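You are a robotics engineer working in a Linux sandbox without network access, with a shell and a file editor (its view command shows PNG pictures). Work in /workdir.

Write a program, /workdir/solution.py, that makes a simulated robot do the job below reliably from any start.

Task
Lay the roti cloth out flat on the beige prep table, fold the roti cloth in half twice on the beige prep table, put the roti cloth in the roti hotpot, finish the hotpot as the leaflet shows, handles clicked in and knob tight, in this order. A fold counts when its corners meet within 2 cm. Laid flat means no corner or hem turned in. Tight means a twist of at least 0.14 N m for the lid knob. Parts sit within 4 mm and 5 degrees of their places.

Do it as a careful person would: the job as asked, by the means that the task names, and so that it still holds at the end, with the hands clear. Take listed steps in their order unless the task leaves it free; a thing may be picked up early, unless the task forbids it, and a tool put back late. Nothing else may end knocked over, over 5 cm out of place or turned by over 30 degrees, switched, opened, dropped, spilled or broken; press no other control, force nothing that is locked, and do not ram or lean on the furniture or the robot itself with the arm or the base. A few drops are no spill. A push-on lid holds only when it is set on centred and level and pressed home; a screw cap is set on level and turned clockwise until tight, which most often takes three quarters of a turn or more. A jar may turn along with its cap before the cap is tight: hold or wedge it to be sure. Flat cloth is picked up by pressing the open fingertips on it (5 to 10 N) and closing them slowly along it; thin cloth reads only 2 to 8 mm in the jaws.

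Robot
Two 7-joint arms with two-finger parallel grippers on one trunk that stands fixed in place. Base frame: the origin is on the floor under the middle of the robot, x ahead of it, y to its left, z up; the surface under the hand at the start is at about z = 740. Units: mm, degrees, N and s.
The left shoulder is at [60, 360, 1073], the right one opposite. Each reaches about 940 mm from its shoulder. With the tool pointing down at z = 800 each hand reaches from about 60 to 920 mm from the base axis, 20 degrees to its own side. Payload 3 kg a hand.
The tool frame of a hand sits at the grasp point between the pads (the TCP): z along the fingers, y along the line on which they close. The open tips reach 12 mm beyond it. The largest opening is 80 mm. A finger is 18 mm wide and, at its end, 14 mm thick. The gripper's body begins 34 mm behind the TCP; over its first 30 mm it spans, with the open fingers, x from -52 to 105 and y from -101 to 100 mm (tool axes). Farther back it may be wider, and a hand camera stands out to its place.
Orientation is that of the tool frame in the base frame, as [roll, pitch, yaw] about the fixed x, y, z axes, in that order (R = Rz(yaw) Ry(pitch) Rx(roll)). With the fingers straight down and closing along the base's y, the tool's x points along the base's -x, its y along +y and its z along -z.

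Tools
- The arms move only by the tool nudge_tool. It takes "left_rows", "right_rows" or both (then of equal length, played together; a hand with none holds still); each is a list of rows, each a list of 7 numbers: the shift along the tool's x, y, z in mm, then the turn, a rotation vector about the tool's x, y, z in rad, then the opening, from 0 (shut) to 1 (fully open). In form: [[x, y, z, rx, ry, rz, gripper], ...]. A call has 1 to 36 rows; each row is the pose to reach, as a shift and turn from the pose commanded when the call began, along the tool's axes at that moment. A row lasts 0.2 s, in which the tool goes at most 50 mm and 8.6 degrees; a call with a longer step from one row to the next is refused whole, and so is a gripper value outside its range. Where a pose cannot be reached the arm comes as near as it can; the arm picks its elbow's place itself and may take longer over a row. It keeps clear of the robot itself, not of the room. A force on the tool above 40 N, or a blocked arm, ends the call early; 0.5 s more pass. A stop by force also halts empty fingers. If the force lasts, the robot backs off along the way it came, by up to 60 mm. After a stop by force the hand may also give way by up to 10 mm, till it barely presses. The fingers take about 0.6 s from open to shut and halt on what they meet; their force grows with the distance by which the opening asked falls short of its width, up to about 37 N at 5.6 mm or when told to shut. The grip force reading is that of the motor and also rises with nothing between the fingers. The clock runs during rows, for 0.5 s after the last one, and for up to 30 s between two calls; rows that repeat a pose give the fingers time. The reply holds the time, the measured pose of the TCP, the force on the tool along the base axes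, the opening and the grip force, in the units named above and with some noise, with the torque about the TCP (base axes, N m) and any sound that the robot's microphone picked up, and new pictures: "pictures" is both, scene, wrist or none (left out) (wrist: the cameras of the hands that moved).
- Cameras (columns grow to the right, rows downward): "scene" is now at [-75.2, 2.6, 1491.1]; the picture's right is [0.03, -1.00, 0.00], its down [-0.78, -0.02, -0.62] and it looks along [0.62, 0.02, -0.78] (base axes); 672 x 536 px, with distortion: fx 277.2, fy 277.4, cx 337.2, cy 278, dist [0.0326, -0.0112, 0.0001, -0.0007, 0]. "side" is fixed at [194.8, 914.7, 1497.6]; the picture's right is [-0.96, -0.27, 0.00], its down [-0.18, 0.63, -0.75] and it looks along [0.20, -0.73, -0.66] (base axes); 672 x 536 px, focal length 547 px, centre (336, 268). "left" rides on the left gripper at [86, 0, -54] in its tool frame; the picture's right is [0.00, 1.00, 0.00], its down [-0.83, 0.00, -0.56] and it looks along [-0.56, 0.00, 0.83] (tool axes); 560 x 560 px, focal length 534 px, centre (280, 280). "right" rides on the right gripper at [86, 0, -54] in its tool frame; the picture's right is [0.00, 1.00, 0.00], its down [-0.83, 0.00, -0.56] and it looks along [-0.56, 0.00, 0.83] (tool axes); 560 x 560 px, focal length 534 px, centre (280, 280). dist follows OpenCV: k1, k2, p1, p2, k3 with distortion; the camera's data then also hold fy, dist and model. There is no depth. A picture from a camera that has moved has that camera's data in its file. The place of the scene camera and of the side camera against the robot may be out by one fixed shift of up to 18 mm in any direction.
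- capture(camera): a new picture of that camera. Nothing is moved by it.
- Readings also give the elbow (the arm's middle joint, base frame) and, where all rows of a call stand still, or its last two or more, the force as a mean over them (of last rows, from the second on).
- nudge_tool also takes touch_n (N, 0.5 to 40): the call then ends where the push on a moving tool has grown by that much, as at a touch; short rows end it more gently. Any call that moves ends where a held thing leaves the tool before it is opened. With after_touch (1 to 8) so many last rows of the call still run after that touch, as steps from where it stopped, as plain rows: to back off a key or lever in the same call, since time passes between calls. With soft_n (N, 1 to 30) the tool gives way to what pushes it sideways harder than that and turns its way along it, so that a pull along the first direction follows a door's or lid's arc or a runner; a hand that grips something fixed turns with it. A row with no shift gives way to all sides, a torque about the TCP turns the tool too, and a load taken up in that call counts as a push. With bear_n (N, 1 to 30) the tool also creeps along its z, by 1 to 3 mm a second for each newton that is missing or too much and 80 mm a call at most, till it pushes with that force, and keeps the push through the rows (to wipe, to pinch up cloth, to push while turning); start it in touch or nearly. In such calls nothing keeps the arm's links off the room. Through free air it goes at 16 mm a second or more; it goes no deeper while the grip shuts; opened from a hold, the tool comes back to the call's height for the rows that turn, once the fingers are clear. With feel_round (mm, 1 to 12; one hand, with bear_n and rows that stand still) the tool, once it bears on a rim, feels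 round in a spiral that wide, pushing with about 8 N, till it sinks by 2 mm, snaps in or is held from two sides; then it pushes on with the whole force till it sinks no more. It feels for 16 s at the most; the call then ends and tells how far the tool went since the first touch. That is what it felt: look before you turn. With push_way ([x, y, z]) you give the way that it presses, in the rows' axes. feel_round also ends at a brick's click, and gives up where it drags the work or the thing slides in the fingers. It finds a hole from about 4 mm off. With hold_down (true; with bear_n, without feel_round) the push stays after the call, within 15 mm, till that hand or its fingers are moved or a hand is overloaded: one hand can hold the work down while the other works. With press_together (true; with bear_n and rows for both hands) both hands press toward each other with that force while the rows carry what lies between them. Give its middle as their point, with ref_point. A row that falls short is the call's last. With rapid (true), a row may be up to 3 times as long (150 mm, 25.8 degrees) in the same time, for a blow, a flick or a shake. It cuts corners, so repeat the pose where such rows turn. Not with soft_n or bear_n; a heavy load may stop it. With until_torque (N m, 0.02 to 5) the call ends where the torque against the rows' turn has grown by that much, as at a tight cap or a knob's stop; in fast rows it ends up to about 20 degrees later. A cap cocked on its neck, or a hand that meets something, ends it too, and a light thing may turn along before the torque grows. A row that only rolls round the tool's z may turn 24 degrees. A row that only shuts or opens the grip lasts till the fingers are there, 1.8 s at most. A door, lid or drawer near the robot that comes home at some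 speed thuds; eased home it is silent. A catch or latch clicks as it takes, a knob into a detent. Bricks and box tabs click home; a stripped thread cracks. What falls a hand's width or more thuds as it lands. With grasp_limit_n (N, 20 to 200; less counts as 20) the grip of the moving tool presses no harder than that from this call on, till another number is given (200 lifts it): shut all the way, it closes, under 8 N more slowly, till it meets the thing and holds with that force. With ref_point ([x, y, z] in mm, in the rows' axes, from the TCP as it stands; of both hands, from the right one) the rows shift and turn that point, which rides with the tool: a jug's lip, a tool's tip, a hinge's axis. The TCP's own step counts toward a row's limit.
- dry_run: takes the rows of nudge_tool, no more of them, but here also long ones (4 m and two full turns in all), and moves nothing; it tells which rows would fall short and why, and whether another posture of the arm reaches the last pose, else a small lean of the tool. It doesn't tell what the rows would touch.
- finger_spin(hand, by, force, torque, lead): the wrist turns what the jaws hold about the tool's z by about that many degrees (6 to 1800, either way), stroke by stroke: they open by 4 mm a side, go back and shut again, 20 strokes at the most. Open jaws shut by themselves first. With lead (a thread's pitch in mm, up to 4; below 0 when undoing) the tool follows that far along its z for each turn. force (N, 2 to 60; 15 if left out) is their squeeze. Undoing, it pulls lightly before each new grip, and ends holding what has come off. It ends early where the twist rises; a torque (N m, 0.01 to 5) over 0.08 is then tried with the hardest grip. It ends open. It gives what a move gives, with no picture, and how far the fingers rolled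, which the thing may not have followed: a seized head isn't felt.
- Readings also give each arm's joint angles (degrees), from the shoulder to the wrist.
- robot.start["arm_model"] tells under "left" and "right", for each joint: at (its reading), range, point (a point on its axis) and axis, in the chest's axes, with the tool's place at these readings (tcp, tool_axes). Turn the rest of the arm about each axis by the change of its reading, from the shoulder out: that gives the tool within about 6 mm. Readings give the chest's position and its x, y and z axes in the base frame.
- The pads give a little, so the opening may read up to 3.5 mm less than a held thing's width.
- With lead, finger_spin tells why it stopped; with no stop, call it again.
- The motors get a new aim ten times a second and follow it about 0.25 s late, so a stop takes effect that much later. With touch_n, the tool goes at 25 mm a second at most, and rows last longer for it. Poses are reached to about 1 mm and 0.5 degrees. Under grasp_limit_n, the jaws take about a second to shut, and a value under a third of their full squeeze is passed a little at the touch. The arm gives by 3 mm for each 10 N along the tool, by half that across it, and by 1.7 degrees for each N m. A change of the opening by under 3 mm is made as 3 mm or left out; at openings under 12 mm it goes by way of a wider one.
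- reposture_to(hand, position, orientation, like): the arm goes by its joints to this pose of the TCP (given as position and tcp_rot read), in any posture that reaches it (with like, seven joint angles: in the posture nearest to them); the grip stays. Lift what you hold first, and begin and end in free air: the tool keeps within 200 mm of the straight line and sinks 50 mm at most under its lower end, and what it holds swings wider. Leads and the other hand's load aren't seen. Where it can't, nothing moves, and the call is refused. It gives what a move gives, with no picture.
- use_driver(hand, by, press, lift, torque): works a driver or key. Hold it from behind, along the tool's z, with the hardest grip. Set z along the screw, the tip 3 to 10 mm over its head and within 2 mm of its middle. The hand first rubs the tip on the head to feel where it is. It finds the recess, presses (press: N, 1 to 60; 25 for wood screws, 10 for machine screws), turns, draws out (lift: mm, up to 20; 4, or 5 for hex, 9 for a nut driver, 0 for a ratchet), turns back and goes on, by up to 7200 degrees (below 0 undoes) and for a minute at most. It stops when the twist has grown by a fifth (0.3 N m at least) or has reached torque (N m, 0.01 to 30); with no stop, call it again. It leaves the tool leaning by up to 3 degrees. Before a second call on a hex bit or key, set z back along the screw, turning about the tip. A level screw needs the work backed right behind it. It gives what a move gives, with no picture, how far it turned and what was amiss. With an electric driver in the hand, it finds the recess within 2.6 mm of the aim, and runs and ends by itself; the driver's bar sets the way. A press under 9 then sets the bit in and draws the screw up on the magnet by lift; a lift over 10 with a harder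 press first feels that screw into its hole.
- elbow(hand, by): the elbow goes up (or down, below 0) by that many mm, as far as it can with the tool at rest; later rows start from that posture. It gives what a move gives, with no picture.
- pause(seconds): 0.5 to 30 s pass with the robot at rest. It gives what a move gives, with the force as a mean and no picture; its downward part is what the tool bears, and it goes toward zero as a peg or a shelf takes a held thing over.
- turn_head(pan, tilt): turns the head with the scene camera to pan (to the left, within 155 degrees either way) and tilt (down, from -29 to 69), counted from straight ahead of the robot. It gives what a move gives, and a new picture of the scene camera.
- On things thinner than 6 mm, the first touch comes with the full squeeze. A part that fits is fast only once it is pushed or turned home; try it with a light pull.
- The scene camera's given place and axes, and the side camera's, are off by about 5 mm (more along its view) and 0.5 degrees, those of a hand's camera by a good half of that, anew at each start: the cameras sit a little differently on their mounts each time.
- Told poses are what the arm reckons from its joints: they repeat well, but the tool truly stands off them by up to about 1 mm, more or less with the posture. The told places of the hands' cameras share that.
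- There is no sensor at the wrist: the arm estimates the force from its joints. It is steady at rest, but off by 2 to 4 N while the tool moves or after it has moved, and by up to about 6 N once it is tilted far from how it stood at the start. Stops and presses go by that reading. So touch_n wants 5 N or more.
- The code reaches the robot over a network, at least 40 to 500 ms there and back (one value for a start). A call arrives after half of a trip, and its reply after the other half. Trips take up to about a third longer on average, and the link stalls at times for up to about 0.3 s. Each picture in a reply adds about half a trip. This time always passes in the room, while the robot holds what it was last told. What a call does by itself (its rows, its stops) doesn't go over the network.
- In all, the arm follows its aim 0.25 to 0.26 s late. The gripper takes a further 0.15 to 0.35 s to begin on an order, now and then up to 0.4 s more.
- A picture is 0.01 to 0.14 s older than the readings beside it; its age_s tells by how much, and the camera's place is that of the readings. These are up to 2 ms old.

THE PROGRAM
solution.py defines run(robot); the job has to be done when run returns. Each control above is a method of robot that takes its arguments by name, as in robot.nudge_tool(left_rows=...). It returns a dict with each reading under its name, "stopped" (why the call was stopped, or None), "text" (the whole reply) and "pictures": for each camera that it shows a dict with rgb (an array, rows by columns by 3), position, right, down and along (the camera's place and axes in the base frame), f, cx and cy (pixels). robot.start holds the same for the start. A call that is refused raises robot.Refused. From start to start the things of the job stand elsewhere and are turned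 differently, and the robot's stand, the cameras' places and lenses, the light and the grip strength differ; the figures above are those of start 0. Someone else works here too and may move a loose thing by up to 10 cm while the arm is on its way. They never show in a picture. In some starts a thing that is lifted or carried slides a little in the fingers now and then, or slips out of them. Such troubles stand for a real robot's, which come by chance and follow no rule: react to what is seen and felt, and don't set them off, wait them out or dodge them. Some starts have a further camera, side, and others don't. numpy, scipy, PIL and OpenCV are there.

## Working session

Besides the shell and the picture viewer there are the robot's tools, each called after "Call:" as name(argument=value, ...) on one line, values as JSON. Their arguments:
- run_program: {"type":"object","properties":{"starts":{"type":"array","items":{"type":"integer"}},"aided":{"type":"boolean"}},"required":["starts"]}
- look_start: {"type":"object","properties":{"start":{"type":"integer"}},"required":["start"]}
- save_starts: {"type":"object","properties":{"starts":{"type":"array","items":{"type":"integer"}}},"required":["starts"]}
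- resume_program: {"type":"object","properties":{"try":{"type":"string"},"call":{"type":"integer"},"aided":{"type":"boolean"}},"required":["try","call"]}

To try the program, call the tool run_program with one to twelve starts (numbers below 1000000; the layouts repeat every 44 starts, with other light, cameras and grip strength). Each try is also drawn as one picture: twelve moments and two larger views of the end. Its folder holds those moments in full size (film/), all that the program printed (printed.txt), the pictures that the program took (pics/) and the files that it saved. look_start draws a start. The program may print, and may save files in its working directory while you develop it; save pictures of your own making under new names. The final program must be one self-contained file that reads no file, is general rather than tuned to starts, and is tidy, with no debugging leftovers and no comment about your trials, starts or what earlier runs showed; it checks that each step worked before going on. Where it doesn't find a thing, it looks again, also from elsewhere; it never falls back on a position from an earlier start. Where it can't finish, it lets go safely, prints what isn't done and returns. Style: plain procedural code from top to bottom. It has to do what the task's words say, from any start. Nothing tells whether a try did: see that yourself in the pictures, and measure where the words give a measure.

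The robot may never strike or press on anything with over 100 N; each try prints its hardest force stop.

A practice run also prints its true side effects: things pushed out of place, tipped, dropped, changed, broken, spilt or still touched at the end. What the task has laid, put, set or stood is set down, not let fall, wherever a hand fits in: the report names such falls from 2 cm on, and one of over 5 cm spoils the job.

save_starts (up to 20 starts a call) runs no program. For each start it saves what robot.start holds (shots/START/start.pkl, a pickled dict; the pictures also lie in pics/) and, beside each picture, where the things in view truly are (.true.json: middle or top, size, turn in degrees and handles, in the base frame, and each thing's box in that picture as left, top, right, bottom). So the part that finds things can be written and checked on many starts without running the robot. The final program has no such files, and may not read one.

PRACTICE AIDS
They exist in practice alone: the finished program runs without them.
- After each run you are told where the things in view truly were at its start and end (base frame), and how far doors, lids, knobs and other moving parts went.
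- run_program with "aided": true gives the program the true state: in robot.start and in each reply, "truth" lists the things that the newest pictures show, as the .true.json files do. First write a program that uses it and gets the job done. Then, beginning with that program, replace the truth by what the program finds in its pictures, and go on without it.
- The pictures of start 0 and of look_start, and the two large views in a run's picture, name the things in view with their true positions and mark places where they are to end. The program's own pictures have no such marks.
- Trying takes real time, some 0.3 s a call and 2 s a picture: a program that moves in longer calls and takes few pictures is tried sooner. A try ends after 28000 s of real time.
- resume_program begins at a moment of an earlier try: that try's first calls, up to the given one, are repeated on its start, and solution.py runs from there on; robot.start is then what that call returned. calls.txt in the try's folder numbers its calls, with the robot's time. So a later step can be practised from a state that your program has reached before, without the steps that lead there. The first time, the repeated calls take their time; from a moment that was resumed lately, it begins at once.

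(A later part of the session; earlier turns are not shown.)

View /workdir/dev/v.png

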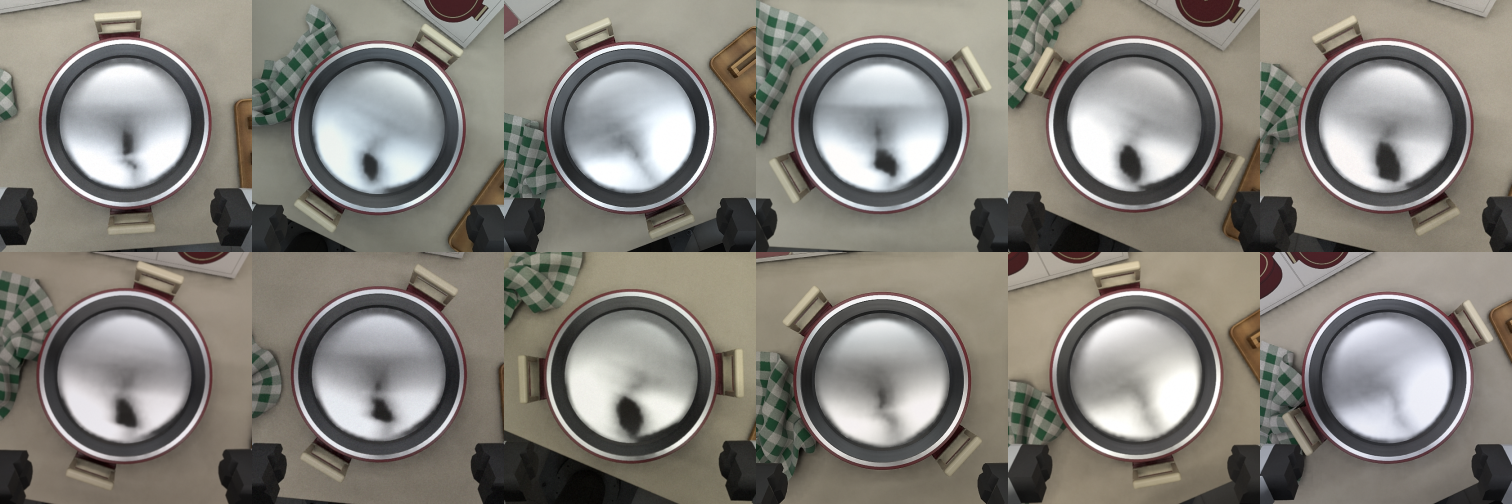

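```bash
cd /workdir; wc -l src/*.py; cat src/head.py src/arm.py
```

```text
  260 src/arm.py
  376 src/cloth.py
   48 src/head.py
   36 src/main.py
  104 src/pot.py
  293 src/see.py
 1117 total
"""Spread the roti cloth, fold it twice, lay it in the hotpot and finish the hotpot.

Lengths are in mm and angles in degrees, in the base frame. A pose is [x, y, z, yaw, tilt, roll]
of the TCP; with the three angles at 0 the fingers point down, close along y and have their camera at -x.
"""
import itertools

import cv2
import numpy as np
from scipy import ndimage, optimize
from scipy.spatial.distance import cdist
from scipy.spatial.transform import Rotation

HANDS = ("left", "right")
SHOULDER = {"left": np.array([60.0, 360.0, 1073.0]), "right": np.array([60.0, -360.0, 1073.0])}
SIDE_OF = {"left": 1, "right": -1}
FINGERS_DOWN = np.diag([-1.0, 1.0, -1.0])
TIP = 12.0
CAMERA_AT = np.array([86.0, 0.0, -54.0])
CAMERA_TILT = 34.2
LOOK_FROM = {"left": 470.0, "right": 360.0}
BODY = np.array([[x, y, -34] for x in (-22, 22) for y in range(-101, 102, 25)]
                + [[-52, y, -48] for y in (-40, 0, 40)]
                + [[x, y, -45] for x in (55, 80, 105) for y in (-22, 22)]
                + [[55 * np.cos(a), 55 * np.sin(a), z] for a in np.arange(8) * np.pi / 4 for z in (-110, -170, -230)])
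PLAN = 640

TABLE = 740.0
SIDE = 275.0
CHECK = SIDE / 16
SCOOP_LEAN, OVERHANG = 58.0, 22.0
SPREADING_MOVES = 20

POT_RADIUS, STEEL_RADIUS, POT_FLOOR, POT_RIM = 132.0, 127.4, 752.0, 810.0
SOCKET_RADIUS, SOCKET_TOP = 149.0, 790.0
HANDLE_TOP, KNOB_TOP = 809.0, 773.0
STUD_TOP, SEATED_STUD_TOP, RING_BELOW_STUD = 776.0, 839.0, 20.0

now = {}
grip = {}
world = {"tint": {hand: np.zeros(3) for hand in HANDS}, "camera error": {hand: np.zeros(3) for hand in HANDS},
         "leaflet": np.zeros((0, 2)), "pot": {"centre": np.array([550.0, 0.0])}}


class GiveUp(Exception):
    pass


# ---------------------------------------------------------------- geometry

def unit(vector):
    return np.asarray(vector, float) / max(np.linalg.norm(vector), 1e-9)


def heading(vector):
    return float(np.degrees(np.arctan2(vector[1], vector[0])))


def toward(angle):
    return np.array([np.cos(np.radians(angle)), np.sin(np.radians(angle))])


def turned(vector, angle):
    return vector[0] * toward(angle) + vector[1] * toward(angle + 90)


def wrap(angle, period=360.0):
    return (angle + period / 2) % period - period / 2


def axes(pose):
    return Rotation.from_euler("ZYX", pose[3:6], degrees=True).as_matrix() @ FINGERS_DOWN


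def bearing(hand, place):
    return heading(np.asarray(place[:2]) - SHOULDER[hand][:2])


def middle_yaw(hand, place):
    """The yaw at which the wrist has as much room to turn one way as the other."""
    return bearing(hand, place) - 45 * SIDE_OF[hand]


def make_pose(hand, place, z, yaw, tilt=0.0, roll=0.0):
    middle = middle_yaw(hand, place)
    return np.array([place[0], place[1], z, middle + wrap(yaw - middle), tilt, roll])


def tip_pose(hand, place, height, yaw, tilt=0.0, roll=0.0):
    """The pose that has the fingertips at this place, so high above the table."""
    pose = make_pose(hand, place, TABLE + height + 7 * abs(np.sin(np.radians(tilt))), yaw, tilt, roll)
    pose[:3] -= TIP * axes(pose)[:, 2]
    return pose


def pose_of(hand):
    matrix = Rotation.from_euler("xyz", now[hand + "_tcp_rot"], degrees=True).as_matrix()
    place = now[hand + "_position"]
    return make_pose(hand, place, place[2], *Rotation.from_matrix(matrix @ FINGERS_DOWN).as_euler("ZYX", degrees=True))


def shifted(pose, x=0.0, y=0.0, z=0.0, yaw=0.0):
    return pose + np.array([x, y, z, yaw, 0, 0])


def at_least(pose, z):
    return shifted(pose, z=max(z - pose[2], 0))


def stretch_of(hand, pose):
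    """How far the wrist is from the shoulder."""
    fingers = axes(pose)[:, 2]
    wrist = pose[:3] - 207 * fingers - SHOULDER[hand]
    along = wrist @ fingers
    return np.hypot(np.linalg.norm(wrist - along * fingers) - 88, along)


def within_reach(hand, pose):
    return 255 < stretch_of(hand, pose) < 698 and abs(pose[3] - middle_yaw(hand, pose)) < 152


def leaning(hand, place, height, yaw):
    """A tip pose, leaned toward the shoulder or away from it as far as the reach calls for."""
    way = toward(bearing(hand, place) - yaw) * np.sign(500 - np.linalg.norm(place - SHOULDER[hand][:2]))
    for lean in range(0, 52, 2):
        pose = tip_pose(hand, place, height, yaw, lean * way[0], -lean * way[1])
        if 272 < stretch_of(hand, pose) < 696:
            break
    return pose


def body_of(pose):
    return pose[:3] + BODY @ axes(pose).T


def has_room(hand, pose):
    """Whether the arm reaches the pose with its hand clear of the table, the pot and the leaflet."""
    fingers = pose[:3] + np.array([[0, y, TIP] for y in (-45, 0, 45)]) @ axes(pose).T
    body = body_of(pose)
    points = np.vstack([body, fingers])
    radial, lateral = np.abs(turned_all(points[:, :2] - world["pot"]["centre"], -world["pot"]["sockets"])).T
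    in_pot = (np.hypot(radial, lateral) < POT_RADIUS + 14) & (points[:, 2] < POT_RIM + 8)
    in_socket = (radial < SOCKET_RADIUS + 26) & (lateral < 48) & (points[:, 2] < SOCKET_TOP + 8)
    past_foot = points[:, None, 0] - 0.55 * (points[:, None, 2] - TABLE) - world["leaflet"][:, 0]
    in_leaflet = (past_foot > -14) & (np.abs(points[:, None, 1] - world["leaflet"][:, 1]) < 25)
    return within_reach(hand, pose) and body[:, 2].min() > TABLE + 8 and not (in_pot.any() or in_socket.any() or in_leaflet.any())


def turned_all(points, angle):
    return points @ np.array([toward(angle), toward(angle + 90)])


def hands_apart(poses):
    return cdist(body_of(poses["left"]), body_of(poses["right"])).min() > 20


# ---------------------------------------------------------------- moving the arms

def gap_of(hand):
    return now[hand + "_finger_gap"]


def play(robot, tracks, gaps=None, **options):
    """Play a pose a row for each hand, with a finger gap a row if given. Tells whether nothing stopped it."""
    count = len(next(iter(tracks.values())))
    base = {hand: pose_of(hand) for hand in tracks}
    for first in range(0, count, 36):
        rows = {}
        for hand, track in tracks.items():
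            frame, rows[hand + "_rows"] = axes(base[hand]), []
            for index in range(first, min(first + 36, count)):
                grip[hand] = grip[hand] if gaps is None else gaps[index]
                shift = frame.T @ (track[index][:3] - base[hand][:3])
                turn = Rotation.from_matrix(frame.T @ axes(track[index])).as_rotvec()
                rows[hand + "_rows"].append([*map(float, shift), *map(float, turn), float(grip[hand]) / 80])
            base[hand] = track[index]
        now.update(robot.nudge_tool(**rows, **options))
        if now["stopped"]:
            return False
    return True


def move(robot, paths, step=45.0, hold=0, gap=None, **options):
    """Move the hands together through their waypoints. Tells whether they arrived."""
    paths = {hand: np.vstack([pose_of(hand), path]) for hand, path in paths.items()}
    legs = np.max([np.maximum(np.linalg.norm(np.diff(path[:, :3], axis=0), axis=1) / step,
                              np.abs(np.diff(path[:, 3:], axis=0)).sum(axis=1) / 8.2) for path in paths.values()], axis=0)
    marks = np.concatenate([[0], np.cumsum(np.ceil(legs + 1e-6))])
    ticks = np.concatenate([np.arange(1, marks[-1]), [marks[-1] - 0.25] * int(legs[-1] > 1), [marks[-1]] * (1 + hold)])
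    tracks = {hand: np.column_stack([np.interp(ticks, marks, column) for column in path.T]) for hand, path in paths.items()}
    free = play(robot, tracks, None if gap is None else [gap] * len(ticks), **options)
    misses = [pose_of(hand) - path[-1] for hand, path in paths.items()]
    return free and all(np.linalg.norm(miss[:3]) < 12 and np.abs(wrap(miss[3:])).max() < 5 for miss in misses)


def rise(robot, hands, by):
    return move(robot, {hand: [shifted(pose_of(hand), z=by)] for hand in hands})


def repose(robot, hand, pose):
    """Go to a pose by the joints, with the elbow over the line from the shoulder to the hand."""
    swing = -SIDE_OF[hand] * bearing(hand, pose)
    orientation = Rotation.from_matrix(axes(pose)).as_euler("xyz", degrees=True)
    try:
        now.update(robot.reposture_to(hand=hand, position=pose[:3].tolist(), orientation=orientation.tolist(),
                                      like=[swing, 0, 0, 120, 0, 60, swing + SIDE_OF[hand] * float(pose[3])]))
    except robot.Refused:
        return False
    return True


def go_high(robot, hand, pose, gap=None):
    """Go up clear of the things and on to a pose high over the table, and end with the elbow up."""
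    for _ in range(3):
        arrived = move(robot, {hand: [at_least(pose_of(hand), 890), pose]}, gap=gap)
        joints = now[hand + "_joint angles"]
        if arrived and abs(joints[2]) < 50 and abs(joints[4]) < 90:
            return True
        if pose_of(hand)[2] > 870 and repose(robot, hand, pose) or arrived:
            return True
    return False


def park(robot, hand):
    place = [400, 560] if hand == "left" else [400, -330]
    go_high(robot, hand, make_pose(hand, place, 1020, -90 * SIDE_OF[hand]))


def descend(robot, poses, gap):
    """Bring the hands down on these poses from straight above."""
    above = {hand: [at_least(pose_of(hand), 800), at_least(pose, min(pose_of(hand)[2], 885)), shifted(pose, z=10)]
             for hand, pose in poses.items()}
    return move(robot, above, gap=gap) and move(robot, {hand: [pose] for hand, pose in poses.items()})


def set_gap(robot, hand, gap):
    play(robot, {hand: [pose_of(hand)] * 2}, [gap] * 2)
    return gap_of(hand)


# ---------------------------------------------------------------- looking

def glance(robot, hand, aim):
    """A picture from where the hand is, with the camera's error of mounting and its colour cast taken out."""
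    now.update(robot.capture(camera=hand))
    picture, error = now["pictures"][hand], world["camera error"][hand]
    view = {name: np.array(picture[name], float) for name in ("position", "right", "down", "along", "f", "cx", "cy")}
    view.update(aim=aim, yaw=pose_of(hand)[3], planes=colour_planes(picture["rgb"]))
    view["position"] -= [*turned(error, view["yaw"]), error[2]]
    view["planes"] -= world["tint"][hand]
    view["clear"] = np.ones(view["planes"].shape[:2], np.uint8)
    for finger in (-1, 1):
        column = int(view["cx"] + finger * (2.6 * gap_of(hand) + 35))
        cv2.rectangle(view["clear"], (column - 80, 412), (column + 80, 560), 0, -1)
    return view


def look(robot, hand, place, z, turn=None):
    """A picture straight down on a place at the level z."""
    if turn is None:
        turn = np.interp(np.linalg.norm(place - SHOULDER[hand][:2]), [350, 620], [85, 175])
    pose = make_pose(hand, place, z + LOOK_FROM[hand], bearing(hand, place) - turn * SIDE_OF[hand], CAMERA_TILT)
    pose[:3] -= axes(pose) @ CAMERA_AT
    go_high(robot, hand, pose, gap=80)
    return glance(robot, hand, place)


def measure_tint(robot, hand, place):
    world["tint"][hand] += table_tint(look(robot, hand, np.asarray(place, float), TABLE + 30)["planes"])


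def locate(robot, hand, name, finder, likely, z, within=12.0):
    """Find a thing and look straight down on it. The search begins at the likely place and spreads over the table."""
    grid = [np.array([x, y]) for x in (400.0, 620.0) for y in SIDE_OF[hand] * np.arange(-100.0, 750, 200)]
    for place in [np.asarray(likely, float)] + sorted(grid, key=lambda spot: np.linalg.norm(spot - likely)):
        for _ in range(4):
            found = finder(look(robot, hand, place, z))
            if found is None:
                break
            if np.linalg.norm(found["centre"] - place) < within and found.get("whole", True):
                return found
            place = found["centre"]
        else:
            return found
    raise GiveUp(f"the {name} is not to be seen")


def calibrate(robot, hand, finder, place, z):
    """Find how far the camera sits off sideways, from one thing seen with the hand turned both ways."""
    for turns in ((-70, 100), (-20, 150)):
        views = [look(robot, hand, place, z, turn) for turn in turns]
        seen = [finder(view) for view in views]
        if all(seen):
            frames = [np.column_stack([toward(view["yaw"]), toward(view["yaw"] + 90)]) for view in views]
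            error = np.linalg.solve(frames[0] - frames[1], seen[0]["centre"] - seen[1]["centre"])
            if np.linalg.norm(error) < 15:
                world["camera error"][hand][:2] += error
                return seen[0]["centre"] - frames[0] @ error
    raise GiveUp(f"the {hand} camera can't be checked")


def locate_pot(robot, hand):
    """Find the pot anew; the size of its rim in the picture corrects the camera's height."""
    world["pot"] = locate(robot, hand, "hotpot", find_pot, world["pot"]["centre"], POT_RIM, within=25)
    world["camera error"][hand][2] += LOOK_FROM[hand] * (1 - STEEL_RADIUS / world["pot"]["radius"])
    return world["pot"]
```

```bash
cd /workdir; cat src/see.py
```

```text
# ---------------------------------------------------------------- pictures

def colour_planes(rgb):
    """Log green over red, log blue over green and log brightness."""
    logs = np.log(cv2.GaussianBlur(rgb.astype(np.float32), (0, 0), 0.9) + 4)
    return np.dstack([logs[..., 1] - logs[..., 0], logs[..., 2] - logs[..., 1], logs.mean(axis=2)])


def table_tint(planes):
    """The commonest colour of the brighter half of a picture."""
    bright = planes[planes[..., 2] > np.median(planes[..., 2])]
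    counts = np.histogram2d(bright[:, 0], bright[:, 1], bins=120, range=[[-0.3, 0.3]] * 2)[0]
    peak = np.unravel_index(cv2.GaussianBlur(counts, (0, 0), 2).argmax(), counts.shape)
    return np.array([peak[0] * 0.005 - 0.2975, peak[1] * 0.005 - 0.2975, 0.0])


def plan_of(view, z):
    """The picture laid onto the level z, one pixel a millimetre, columns along x and rows along y."""
    origin = view["position"][:2] + view["along"][:2] * (z - view["position"][2]) / view["along"][2] - PLAN / 2
    x, y = np.meshgrid(origin[0] + np.arange(PLAN), origin[1] + np.arange(PLAN))
    rays = np.dstack([x, y, np.full_like(x, z)]) - view["position"]
    column = (view["cx"] - 0.5 + view["f"] * (rays @ view["right"]) / (rays @ view["along"])).astype(np.float32)
    row = (view["cy"] - 0.5 + view["f"] * (rays @ view["down"]) / (rays @ view["along"])).astype(np.float32)
    green, blue, light = cv2.split(cv2.remap(view["planes"], column, row, cv2.INTER_LINEAR))
    seen = cv2.remap(view["clear"], column, row, cv2.INTER_NEAREST) > 0
    return {"origin": origin, "x": x, "y": y, "green": green, "blue": blue, "light": light, "seen": seen}


def sample(image, plan, points):
    at = np.asarray(points) - plan["origin"]
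    return ndimage.map_coordinates(np.asarray(image, np.float32), [at[..., 1], at[..., 0]], order=1)


def disc(radius):
    return cv2.getStructuringElement(cv2.MORPH_ELLIPSE, (2 * radius + 1, 2 * radius + 1))


def grown(mask, radius):
    change = cv2.dilate if radius > 0 else cv2.erode
    return change(mask.astype(np.uint8), disc(abs(radius))) > 0


def largest(mask):
    labels, count = ndimage.label(mask)
    return labels == 1 + np.bincount(labels.ravel())[1:].argmax() if count else mask


def outline_of(mask, plan):
    contour = max(cv2.findContours(mask.astype(np.uint8), cv2.RETR_EXTERNAL, cv2.CHAIN_APPROX_NONE)[0], key=len)
    points = contour[:, 0] + plan["origin"]
    lengths = np.concatenate([[0], np.cumsum(np.linalg.norm(np.diff(points, axis=0), axis=1))])
    steps = np.arange(0, lengths[-1], 1.0)
    even = np.column_stack([np.interp(steps, lengths, column) for column in points.T])
    return ndimage.gaussian_filter1d(even[::-1], 1.5, axis=0, mode="wrap")


def bare_table(plan):
    return plan["seen"] & (np.abs(plan["green"] + plan["blue"]) < 0.045) & (np.abs(plan["green"]) < 0.04)


def redness(plan, full=0.3):
    return (plan["seen"] * (plan["blue"] > -0.1) * np.clip(-plan["green"] / full, 0, 1)).astype(np.float32)


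# ---------------------------------------------------------------- finding the things

def find_table_corner(view):
    """Where the table's front edge meets its left edge."""
    plan = plan_of(view, TABLE)
    table = ndimage.binary_fill_holes(largest(grown(grown(bare_table(plan), -3), 3)))
    corner, light, seen = [], np.exp(plan["light"]), grown(plan["seen"], -12)
    for axis, way in ((0, lambda image: image), (1, lambda image: image.T[:, ::-1])):
        first = way(table).argmax(axis=1)
        lines = np.flatnonzero(way(table).any(axis=1) & way(seen)[np.arange(PLAN), first])
        if len(lines) < 60:
            return None
        edge = int(np.median(first[lines]))
        lines = lines[np.abs(first[lines] - edge) < 5]
        if len(lines) < 50:
            return None
        rises = np.diff(np.median(way(light)[lines, edge - 7:edge + 8], axis=0)).clip(0) ** 2
        edge += rises @ (np.arange(14) - 6.5) / rises.sum()
        corner.append(plan["origin"][axis] + (PLAN - 1 - edge if axis else edge))
    return {"centre": np.array(corner)}


def ring_kernel(inner, outer):
    radius = np.hypot(*np.mgrid[-150:151, -150:151])
    ring = ((radius >= inner) & (radius <= outer)).astype(np.float32)
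    return ring / ring.sum()


def fit_circle(plan, image, centre, radii):
    """The circle along the steepest rise of the image outward, and the share of rays that agree with it."""
    ways = np.array([toward(angle) for angle in range(0, 360, 3)])
    steps = np.arange(radii[0], radii[1], 0.25)
    rays = centre + steps[None, :, None] * ways[:, None]
    rises = ndimage.gaussian_filter1d(sample(image, plan, rays), 3, axis=1, order=1)
    good = (sample(plan["seen"], plan, rays).min(axis=1) > 0.99) & (rises.max(axis=1) > 0.3 * np.median(rises.max(axis=1)))
    points = rays[np.arange(len(ways)), rises.argmax(axis=1)][good]
    if len(points) < 30:
        return centre, 0.0, 0.0
    fit = optimize.least_squares(lambda c: np.linalg.norm(points - c[:2], axis=1) - c[2],
                                 [*centre, np.median(np.linalg.norm(points - centre, axis=1))], loss="cauchy", f_scale=0.6)
    return fit.x[:2], fit.x[2], (np.abs(fit.fun) < 1.5).sum() / len(ways)


def best_match(plan, image, kernel):
    _, score, _, at = cv2.minMaxLoc(cv2.filter2D(image, -1, kernel, borderType=cv2.BORDER_CONSTANT))
    return score, plan["origin"] + at


def find_pot(view):
    """The middle of the open pot's rim and the heading of its sockets."""
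    plan = plan_of(view, POT_RIM)
    score, centre = best_match(plan, redness(plan), ring_kernel(127, 132) - ring_kernel(105, 122))
    centre, radius, share = fit_circle(plan, -plan["green"], centre, (117, 134))
    if score < 0.2 or share < 0.25 or abs(radius - STEEL_RADIUS) > 5:
        return None
    plan = plan_of(view, SOCKET_TOP)
    angles = np.arange(0, 180, 0.25)
    block = np.array([[side * r, t] for side in (-1, 1) for r in (152, 156, 158.5) for t in range(-32, 33, 2)])
    beside = np.array([[side * r, t] for side in (-1, 1) for r in (152, 156, 158.5) for t in (-40, -38, -36, 36, 38, 40)])
    red = cv2.GaussianBlur(redness(plan, 0.4), (0, 0), 1.0)
    inside, outside = (sample(red, plan, centre + np.array([turned_all(part, a) for a in angles])).mean(axis=1)
                       for part in (block, beside))
    return {"centre": centre, "sockets": angles[(inside - 0.5 * outside).argmax()], "radius": radius}


def find_lid(view, z):
    """The middle of the lid's cream ring, for a lid whose stud ends at the level z."""
    plan = plan_of(view, z - RING_BELOW_STUD)
    score, centre = best_match(plan, redness(plan), ring_kernel(20, 128))
    centre, radius, share = fit_circle(plan, plan["green"], centre, (92, 122))
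    return {"centre": centre, "radius": radius} if score > 0.4 and share > 0.25 and abs(radius - 107.5) < 6 else None


def find_tray(view):
    plan = plan_of(view, TABLE + 8)
    wood = largest(grown(grown(plan["seen"] & (plan["green"] < -0.08) & (plan["blue"] < -0.17), -2), 4))
    if wood.sum() < 4000:
        return None
    points = cv2.findNonZero(wood.astype(np.uint8))
    return {"centre": plan["origin"] + cv2.minAreaRect(points)[0], "hull": plan["origin"] + cv2.convexHull(points)[:, 0]}


def cream_parts(view, z):
    """The middles, sizes and headings of the cream things over the tray, taken at the level z."""
    tray, plan = find_tray(view), plan_of(view, z)
    if tray is None:
        return []
    nadir, height = view["position"][:2], view["position"][2]
    hull = nadir + (tray["hull"] - nadir) * (height - z) / (height - TABLE - 8) - plan["origin"]
    over_tray = grown(cv2.fillConvexPoly(np.zeros((PLAN, PLAN), np.uint8), np.int32(hull), 1), -7) & plan["seen"]
    wood = np.median(plan["light"][over_tray])
    bright = over_tray & (plan["blue"] > -0.17) & (plan["light"] > wood + 0.25)
    labels, count = ndimage.label(grown(grown(bright, -2), 2))
    parts = []
    for label in range(1, count + 1):
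        blob = labels == label
        top = np.percentile(plan["light"][blob], 70)
        weight = grown(blob, 3) * np.clip(3 * (np.exp(plan["light"] - top) - 0.5), 0, 1)
        points = np.column_stack([plan["x"][weight > 0], plan["y"][weight > 0]])
        spread, ways = np.linalg.eigh(np.cov(points.T, aweights=weight[weight > 0]))
        if blob.sum() > 450:
            parts.append({"centre": np.average(points, axis=0, weights=weight[weight > 0]),
                          "size": np.sqrt(12 * spread[::-1]), "heading": heading(ways[:, 1])})
    return parts


def nearest_part(view, z, shape):
    parts = [part for part in cream_parts(view, z) if shape(*part["size"])]
    return min(parts, key=lambda part: np.linalg.norm(part["centre"] - view["aim"]), default=None)


def find_handle(view):
    return nearest_part(view, HANDLE_TOP, lambda length, width: 52 < length < 80 and width < 36)


def find_knob(view):
    return nearest_part(view, KNOB_TOP, lambda length, width: length < 42 and width > 22)


def leaflet_foot(view):
    """Points along the near edge of what stands behind the cloth and the pot."""
    plan = plan_of(view, TABLE)
    cloth = cloth_mask(plan)[0]
    from_pot = np.hypot(plan["x"] - world["pot"]["centre"][0], plan["y"] - world["pot"]["centre"][1])
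    other = plan["seen"] & ~bare_table(plan) & (from_pot > 205)
    if cloth is not None:
        other &= ~grown(cloth, 4)
    other = grown(grown(other & (plan["x"] > world["pot"]["centre"][0] + POT_RADIUS), -4), 4)
    lines = np.flatnonzero(other.any(axis=1))[::8]
    return plan["origin"] + np.column_stack([other.argmax(axis=1)[lines], lines])


def cloth_mask(plan):
    shade = cv2.GaussianBlur(plan["green"] - plan["blue"], (0, 0), 1.0)
    cool = cv2.GaussianBlur(plan["green"] + plan["blue"], (0, 0), 1.2)
    dark = grown(grown(plan["seen"] & (plan["green"] > 0.3) & (shade > 0.4), -1), 1)
    dark &= largest(grown(dark, 25))
    if dark.sum() < 400:
        return None, None
    bright = plan["seen"] & (plan["light"] - np.median(plan["light"][dark]) > 0.3)
    tinted = (shade > 0.045) & (plan["green"] > 0.05) & (cool > 0.06) & (bright | (plan["seen"] & (shade > 0.2)))
    tinted = dark | (grown(grown(tinted, -2), 2) & grown(dark, 34))
    on_table = ((plan["x"] > world["front"]) & (plan["y"] < world["left edge"])
                & (np.hypot(plan["x"] - world["pot"]["centre"][0], plan["y"] - world["pot"]["centre"][1]) > POT_RADIUS + 10))
    white = (cool > 0.043) & (shade > -0.07) & bright & on_table & grown(tinted, 19)
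    mask = ndimage.binary_fill_holes(largest(grown(grown(tinted | white, 1), -4)))
    return grown(mask, 3), tinted


def corner_at(plan, mask, levels, outline, index):
    """A bend of the outline, with a fit that tells how well its shape and checks match a corner of the cloth."""
    hems, anchors, bows = [], [], []
    for sign in (1, -1):
        points = outline[(index + sign * np.arange(6, 32)) % len(outline)]
        hems.append(unit(points[-6:].mean(axis=0) - points[:6].mean(axis=0)))
        anchors.append(points.mean(axis=0))
        bows.append(np.std(points @ turned(hems[-1], 90)))
    best = {"fit": 0.0, "tip": outline[index], "out": heading(-hems[0] - hems[1]), "kind": None}
    if not 50 < wrap(heading(hems[1]) - heading(hems[0])) < 120:
        return best
    tip = anchors[0] + hems[0] * np.linalg.solve(np.column_stack([hems[0], -hems[1]]), anchors[1] - anchors[0])[0]
    blunt = np.linalg.norm(outline - tip, axis=1).min()
    flaws = 0.04 * max(blunt - 3.5, 0) + 0.15 * max(max(bows) - 0.7, 0)
    cells = np.array([k + part for k in range(3) for part in (0.22, 0.5, 0.78)])
    u, v = np.meshgrid(cells, cells, indexing="ij")
    for short_u, short_v in itertools.product((1.03, 0.95, 0.87), repeat=2):
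        points = tip + CHECK * (short_u * u[..., None] * hems[0] + short_v * v[..., None] * hems[1])
        seen, inside = sample(levels, plan, points), sample(mask, plan, points)
        for odd_u, odd_v in itertools.product((0, 1), repeat=2):
            wanted = (u.astype(int) + odd_u) % 2 + (v.astype(int) + odd_v) % 2
            agree = inside * (np.abs(seen - wanted) < 0.5)
            fit = 0.7 * agree[:6, :6].mean() + 0.3 * agree.mean() - flaws
            if fit > best["fit"]:
                best.update(fit=fit, tip=tip, kind=(odd_u, odd_v), blunt=blunt)
    return best


def find_cloth(view, z=TABLE + 2):
    """The cloth's outline and its bends. A bend's kind tells which of its two hems begin in a green stripe."""
    plan = plan_of(view, z)
    mask, tinted = cloth_mask(plan)
    if mask is None:
        return None
    outline = outline_of(mask, plan)
    ahead, behind = np.roll(outline, -18, axis=0) - outline, outline - np.roll(outline, 18, axis=0)
    bend = wrap(np.degrees(np.arctan2(ahead[:, 1], ahead[:, 0]) - np.arctan2(behind[:, 1], behind[:, 0])))
    bend = ndimage.gaussian_filter1d(bend, 2, mode="wrap")
    peaks = np.flatnonzero((bend > 40) & (bend == ndimage.maximum_filter1d(bend, 41, mode="wrap")))
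    levels = np.interp(plan["green"] - plan["blue"], [-0.025, 0.08, 0.2, 0.55], [0, 1, 1.2, 2])
    return {"plan": plan, "mask": mask, "tinted": tinted, "levels": levels, "outline": outline, "area": mask.sum() / SIDE ** 2,
            "centre": np.array([plan["x"][mask].mean(), plan["y"][mask].mean()]),
            "whole": not (grown(mask, 4) & ~plan["seen"]).any(),
            "bends": [corner_at(plan, mask, levels, outline, index) for index in peaks]}


def box_of(cloth):
    """The smallest rectangle round the green of a folded cloth; its heading is that of the longer side."""
    (x, y), size, angle = cv2.minAreaRect(cv2.findNonZero((cloth["tinted"] & cloth["mask"]).astype(np.uint8)))
    return {"centre": cloth["plan"]["origin"] + (x, y), "length": max(size), "width": min(size),
            "heading": 90 + wrap(angle + 90 * (size[0] < size[1]) - 90, 180)}


def evenness(cloth):
    """How truly the checks around each point keep their size and their right angle: about 1 where the cloth is smooth."""
    plan, mask = cloth["plan"], cloth["mask"]

    def around(image):
        return cv2.GaussianBlur((image * mask)[::4, ::4].astype(np.float32), (0, 0), 4.5)

    waves = []
    for angle in range(0, 180, 10):
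        phase = np.pi / CHECK * (plan["x"] * toward(angle)[0] + plan["y"] * toward(angle)[1])
        waves.append(np.hypot(*(around((cloth["levels"] - 1) * part(phase)) for part in (np.cos, np.sin))))
    even = np.pi * np.minimum(waves[:9], waves[9:]).max(axis=0) / np.maximum(around(mask), 0.6)
    return cv2.resize(even, (PLAN, PLAN)) * mask


def best_square(cloth):
    """The middle and the heading of the full-sized square that runs along the most of the cloth's outline."""
    squares = []
    for angle in np.arange(0, 90, 1.5):
        points = turned_all(cloth["outline"], -angle)
        low, high = np.percentile(points, [2, 98], axis=0)
        for middle in itertools.product(*zip(low + SIDE / 2 - 1, high - SIDE / 2 + 1)):
            off = np.abs(points - middle).max(axis=1) - SIDE / 2
            squares.append((np.exp(-(off / 4) ** 2).sum(), turned(middle, angle), angle))
    return max(squares, key=lambda square: square[0])[1:]
```

```bash
cd /workdir; cat src/pot.py src/main.py
```

```text
# ---------------------------------------------------------------- finishing the hotpot

def take(robot, name, finder, likely, top, grip_z, gap, width, yaw_of):
    """Find a part and grip it from above with the right hand. Gives the place where it stood."""
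    for _ in range(4):
        part = locate(robot, "right", name, finder, likely, top)
        likely = part["centre"]
        pose = make_pose("right", part["centre"], grip_z, yaw_of(part))
        if move(robot, {"right": [at_least(pose, 890), shifted(pose, z=30)]}, gap=gap) and move(robot, {"right": [pose]}, step=12):
            if abs(set_gap(robot, "right", 0) - width) < 2.5:
                return part["centre"]
            set_gap(robot, "right", gap)
        rise(robot, ["right"], 80)
    raise GiveUp(f"the {name} can't be gripped")


def press_down(robot, force, rows=10, **options):
    """Press what the right hand holds straight down, and give the height at which the hand ends."""
    play(robot, {"right": [pose_of("right")] * rows}, bear_n=force, **options)
    return pose_of("right")[2]


def let_part_go(robot, gap):
    """Ease the push off, open the fingers and go up."""
    set_gap(robot, "right", gap)
    rise(robot, ["right"], 70)


def check_right_camera(robot):
    park(robot, "left")
    beside_pot = world["pot"]["centre"] + [-40, -290]
    measure_tint(robot, "right", beside_pot)
    world["tray"] = locate(robot, "right", "handle tray", find_tray, beside_pot, KNOB_TOP, within=60)["centre"]
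    knob = locate(robot, "right", "lid knob", find_knob, world["tray"] - [60, 0], KNOB_TOP, within=30)
    world["knob"] = calibrate(robot, "right", find_knob, knob["centre"], KNOB_TOP)


def wrist_yaw(place, yaw):
    """Of the two yaws that give the same grip, the one that leaves the right wrist more room."""
    middle = middle_yaw("right", place)
    return middle + wrap(yaw - middle, 180)


def fit_handles(robot):
    check_right_camera(robot)
    first = world["pot"]["sockets"]
    for socket in (first, first + 180):
        pot = locate_pot(robot, "right")
        socket += wrap(pot["sockets"] - socket, 180)
        take(robot, "handle", find_handle, world["tray"] + [20, 0], HANDLE_TOP, HANDLE_TOP - 7, 40, 11.5,
             lambda handle: wrist_yaw(handle["centre"], handle["heading"]))
        place = pot["centre"] + SOCKET_RADIUS * toward(socket)
        over = make_pose("right", place, 856, wrist_yaw(place, socket + 90))
        move(robot, {"right": [at_least(pose_of("right"), 850)]}, step=20)
        move(robot, {"right": [at_least(pose_of("right"), 895), at_least(over, 895), over]}, hold=1)
        if press_down(robot, 24) > 841:
            rise(robot, ["right"], 6)
            if press_down(robot, 26, feel_round=3) > 841:
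                raise GiveUp("a handle doesn't click in")
        let_part_go(robot, 35)


def fit_lid(robot):
    pot = locate_pot(robot, "right")
    take(robot, "lid", lambda view: find_lid(view, STUD_TOP), world["tray"] + [30, -280], STUD_TOP, STUD_TOP + 3, 25, 5.3,
         lambda lid: middle_yaw("right", lid["centre"]))
    over = make_pose("right", pot["centre"], 858, pose_of("right")[3])
    move(robot, {"right": [shifted(pose_of("right"), z=30)]}, step=10)
    move(robot, {"right": [at_least(pose_of("right"), 895), at_least(over, 895), over]}, step=25, hold=2)
    if press_down(robot, 8) > SEATED_STUD_TOP + 5 and press_down(robot, 10, feel_round=4) > SEATED_STUD_TOP + 5:
        raise GiveUp("the lid doesn't sink into the pot")
    let_part_go(robot, 25)


def twist(robot, by, step, **options):
    """Turn the right hand clockwise while it bears down, and give the torque that it then feels."""
    start = pose_of("right")
    angles = np.concatenate([np.linspace(0, by, int(by / step) + 2)[1:], [by] * 3])
    play(robot, {"right": [shifted(start, yaw=-angle) for angle in angles]}, bear_n=14, **options)
    return now["right_torque"][2]


def fit_knob(robot):
    lid = locate(robot, "right", "lid", lambda view: find_lid(view, SEATED_STUD_TOP), world["pot"]["centre"], SEATED_STUD_TOP)
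    middle = middle_yaw("right", lid["centre"])
    take(robot, "lid knob", find_knob, world["knob"], KNOB_TOP, KNOB_TOP - 5, 60, 35,
         lambda knob: wrist_yaw(knob["centre"], 0))
    over = make_pose("right", lid["centre"], 868, middle + 140)
    move(robot, {"right": [at_least(pose_of("right"), 900), at_least(over, 900), over]}, hold=1)
    if press_down(robot, 8, feel_round=3) > 860:
        raise GiveUp("the knob doesn't go onto the stud")
    for _ in range(8):
        twist(robot, 250, 23, until_torque=0.25)
        if np.mean([twist(robot, 7, 4) for _ in range(4)]) > 0.22:
            return let_part_go(robot, 55)
        height = pose_of("right")[2]
        set_gap(robot, "right", 50)
        back = make_pose("right", lid["centre"], height + 1, middle + 140)
        start = pose_of("right")
        play(robot, {"right": [shifted(start, z=height + 1 - start[2], yaw=angle) for angle in np.linspace(0, back[3] - start[3], 15)]})
        set_gap(robot, "right", 0)
    raise GiveUp("the knob doesn't come tight")


# ---------------------------------------------------------------- the job

def survey(robot):
    """Find the table's edges, the pot, the cloth and the leaflet with the left hand's camera."""
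    park(robot, "right")
    measure_tint(robot, "left", [560, 420])
    corner = locate(robot, "left", "table's corner", find_table_corner, [400, 600], TABLE, within=150)["centre"]
    world["front"], world["left edge"] = calibrate(robot, "left", find_table_corner, corner + [60, -60], TABLE)
    world["cloth"] = locate_pot(robot, "left")["centre"] + [40, 220]
    world["leaflet"] = leaflet_foot(look(robot, "left", np.array([world["front"] + 320, world["cloth"][1]]), TABLE))


def let_go(robot):
    """Set down what the hands hold, open them and take them clear."""
    for hand in HANDS:
        if grip[hand] == 0 and gap_of(hand) > 0.8:
            move(robot, {hand: [shifted(pose_of(hand), z=TABLE + 20 - pose_of(hand)[2])]}, step=15, touch_n=8)
        set_gap(robot, hand, 60)
        park(robot, hand)


def run(robot):
    now.update(robot.start)
    grip.update({hand: 80 for hand in HANDS})
    steps = [("look the table over", survey), ("spread the cloth and fold it twice", fold_cloth),
             ("put the cloth in the hotpot", stow_cloth), ("click the handles in", fit_handles),
             ("put the lid on", fit_lid), ("screw the knob tight", fit_knob)]
    for index, (_, step) in enumerate(steps):
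        try:
            step(robot)
        except (GiveUp, robot.Refused) as reason:
            print(f"Stopped: {reason}. Not done: {', '.join(name for name, _ in steps[index:])}.")
            let_go(robot)
            return
    park(robot, "right")
    print("The cloth lies folded in the hotpot, and the hotpot is finished.")
```

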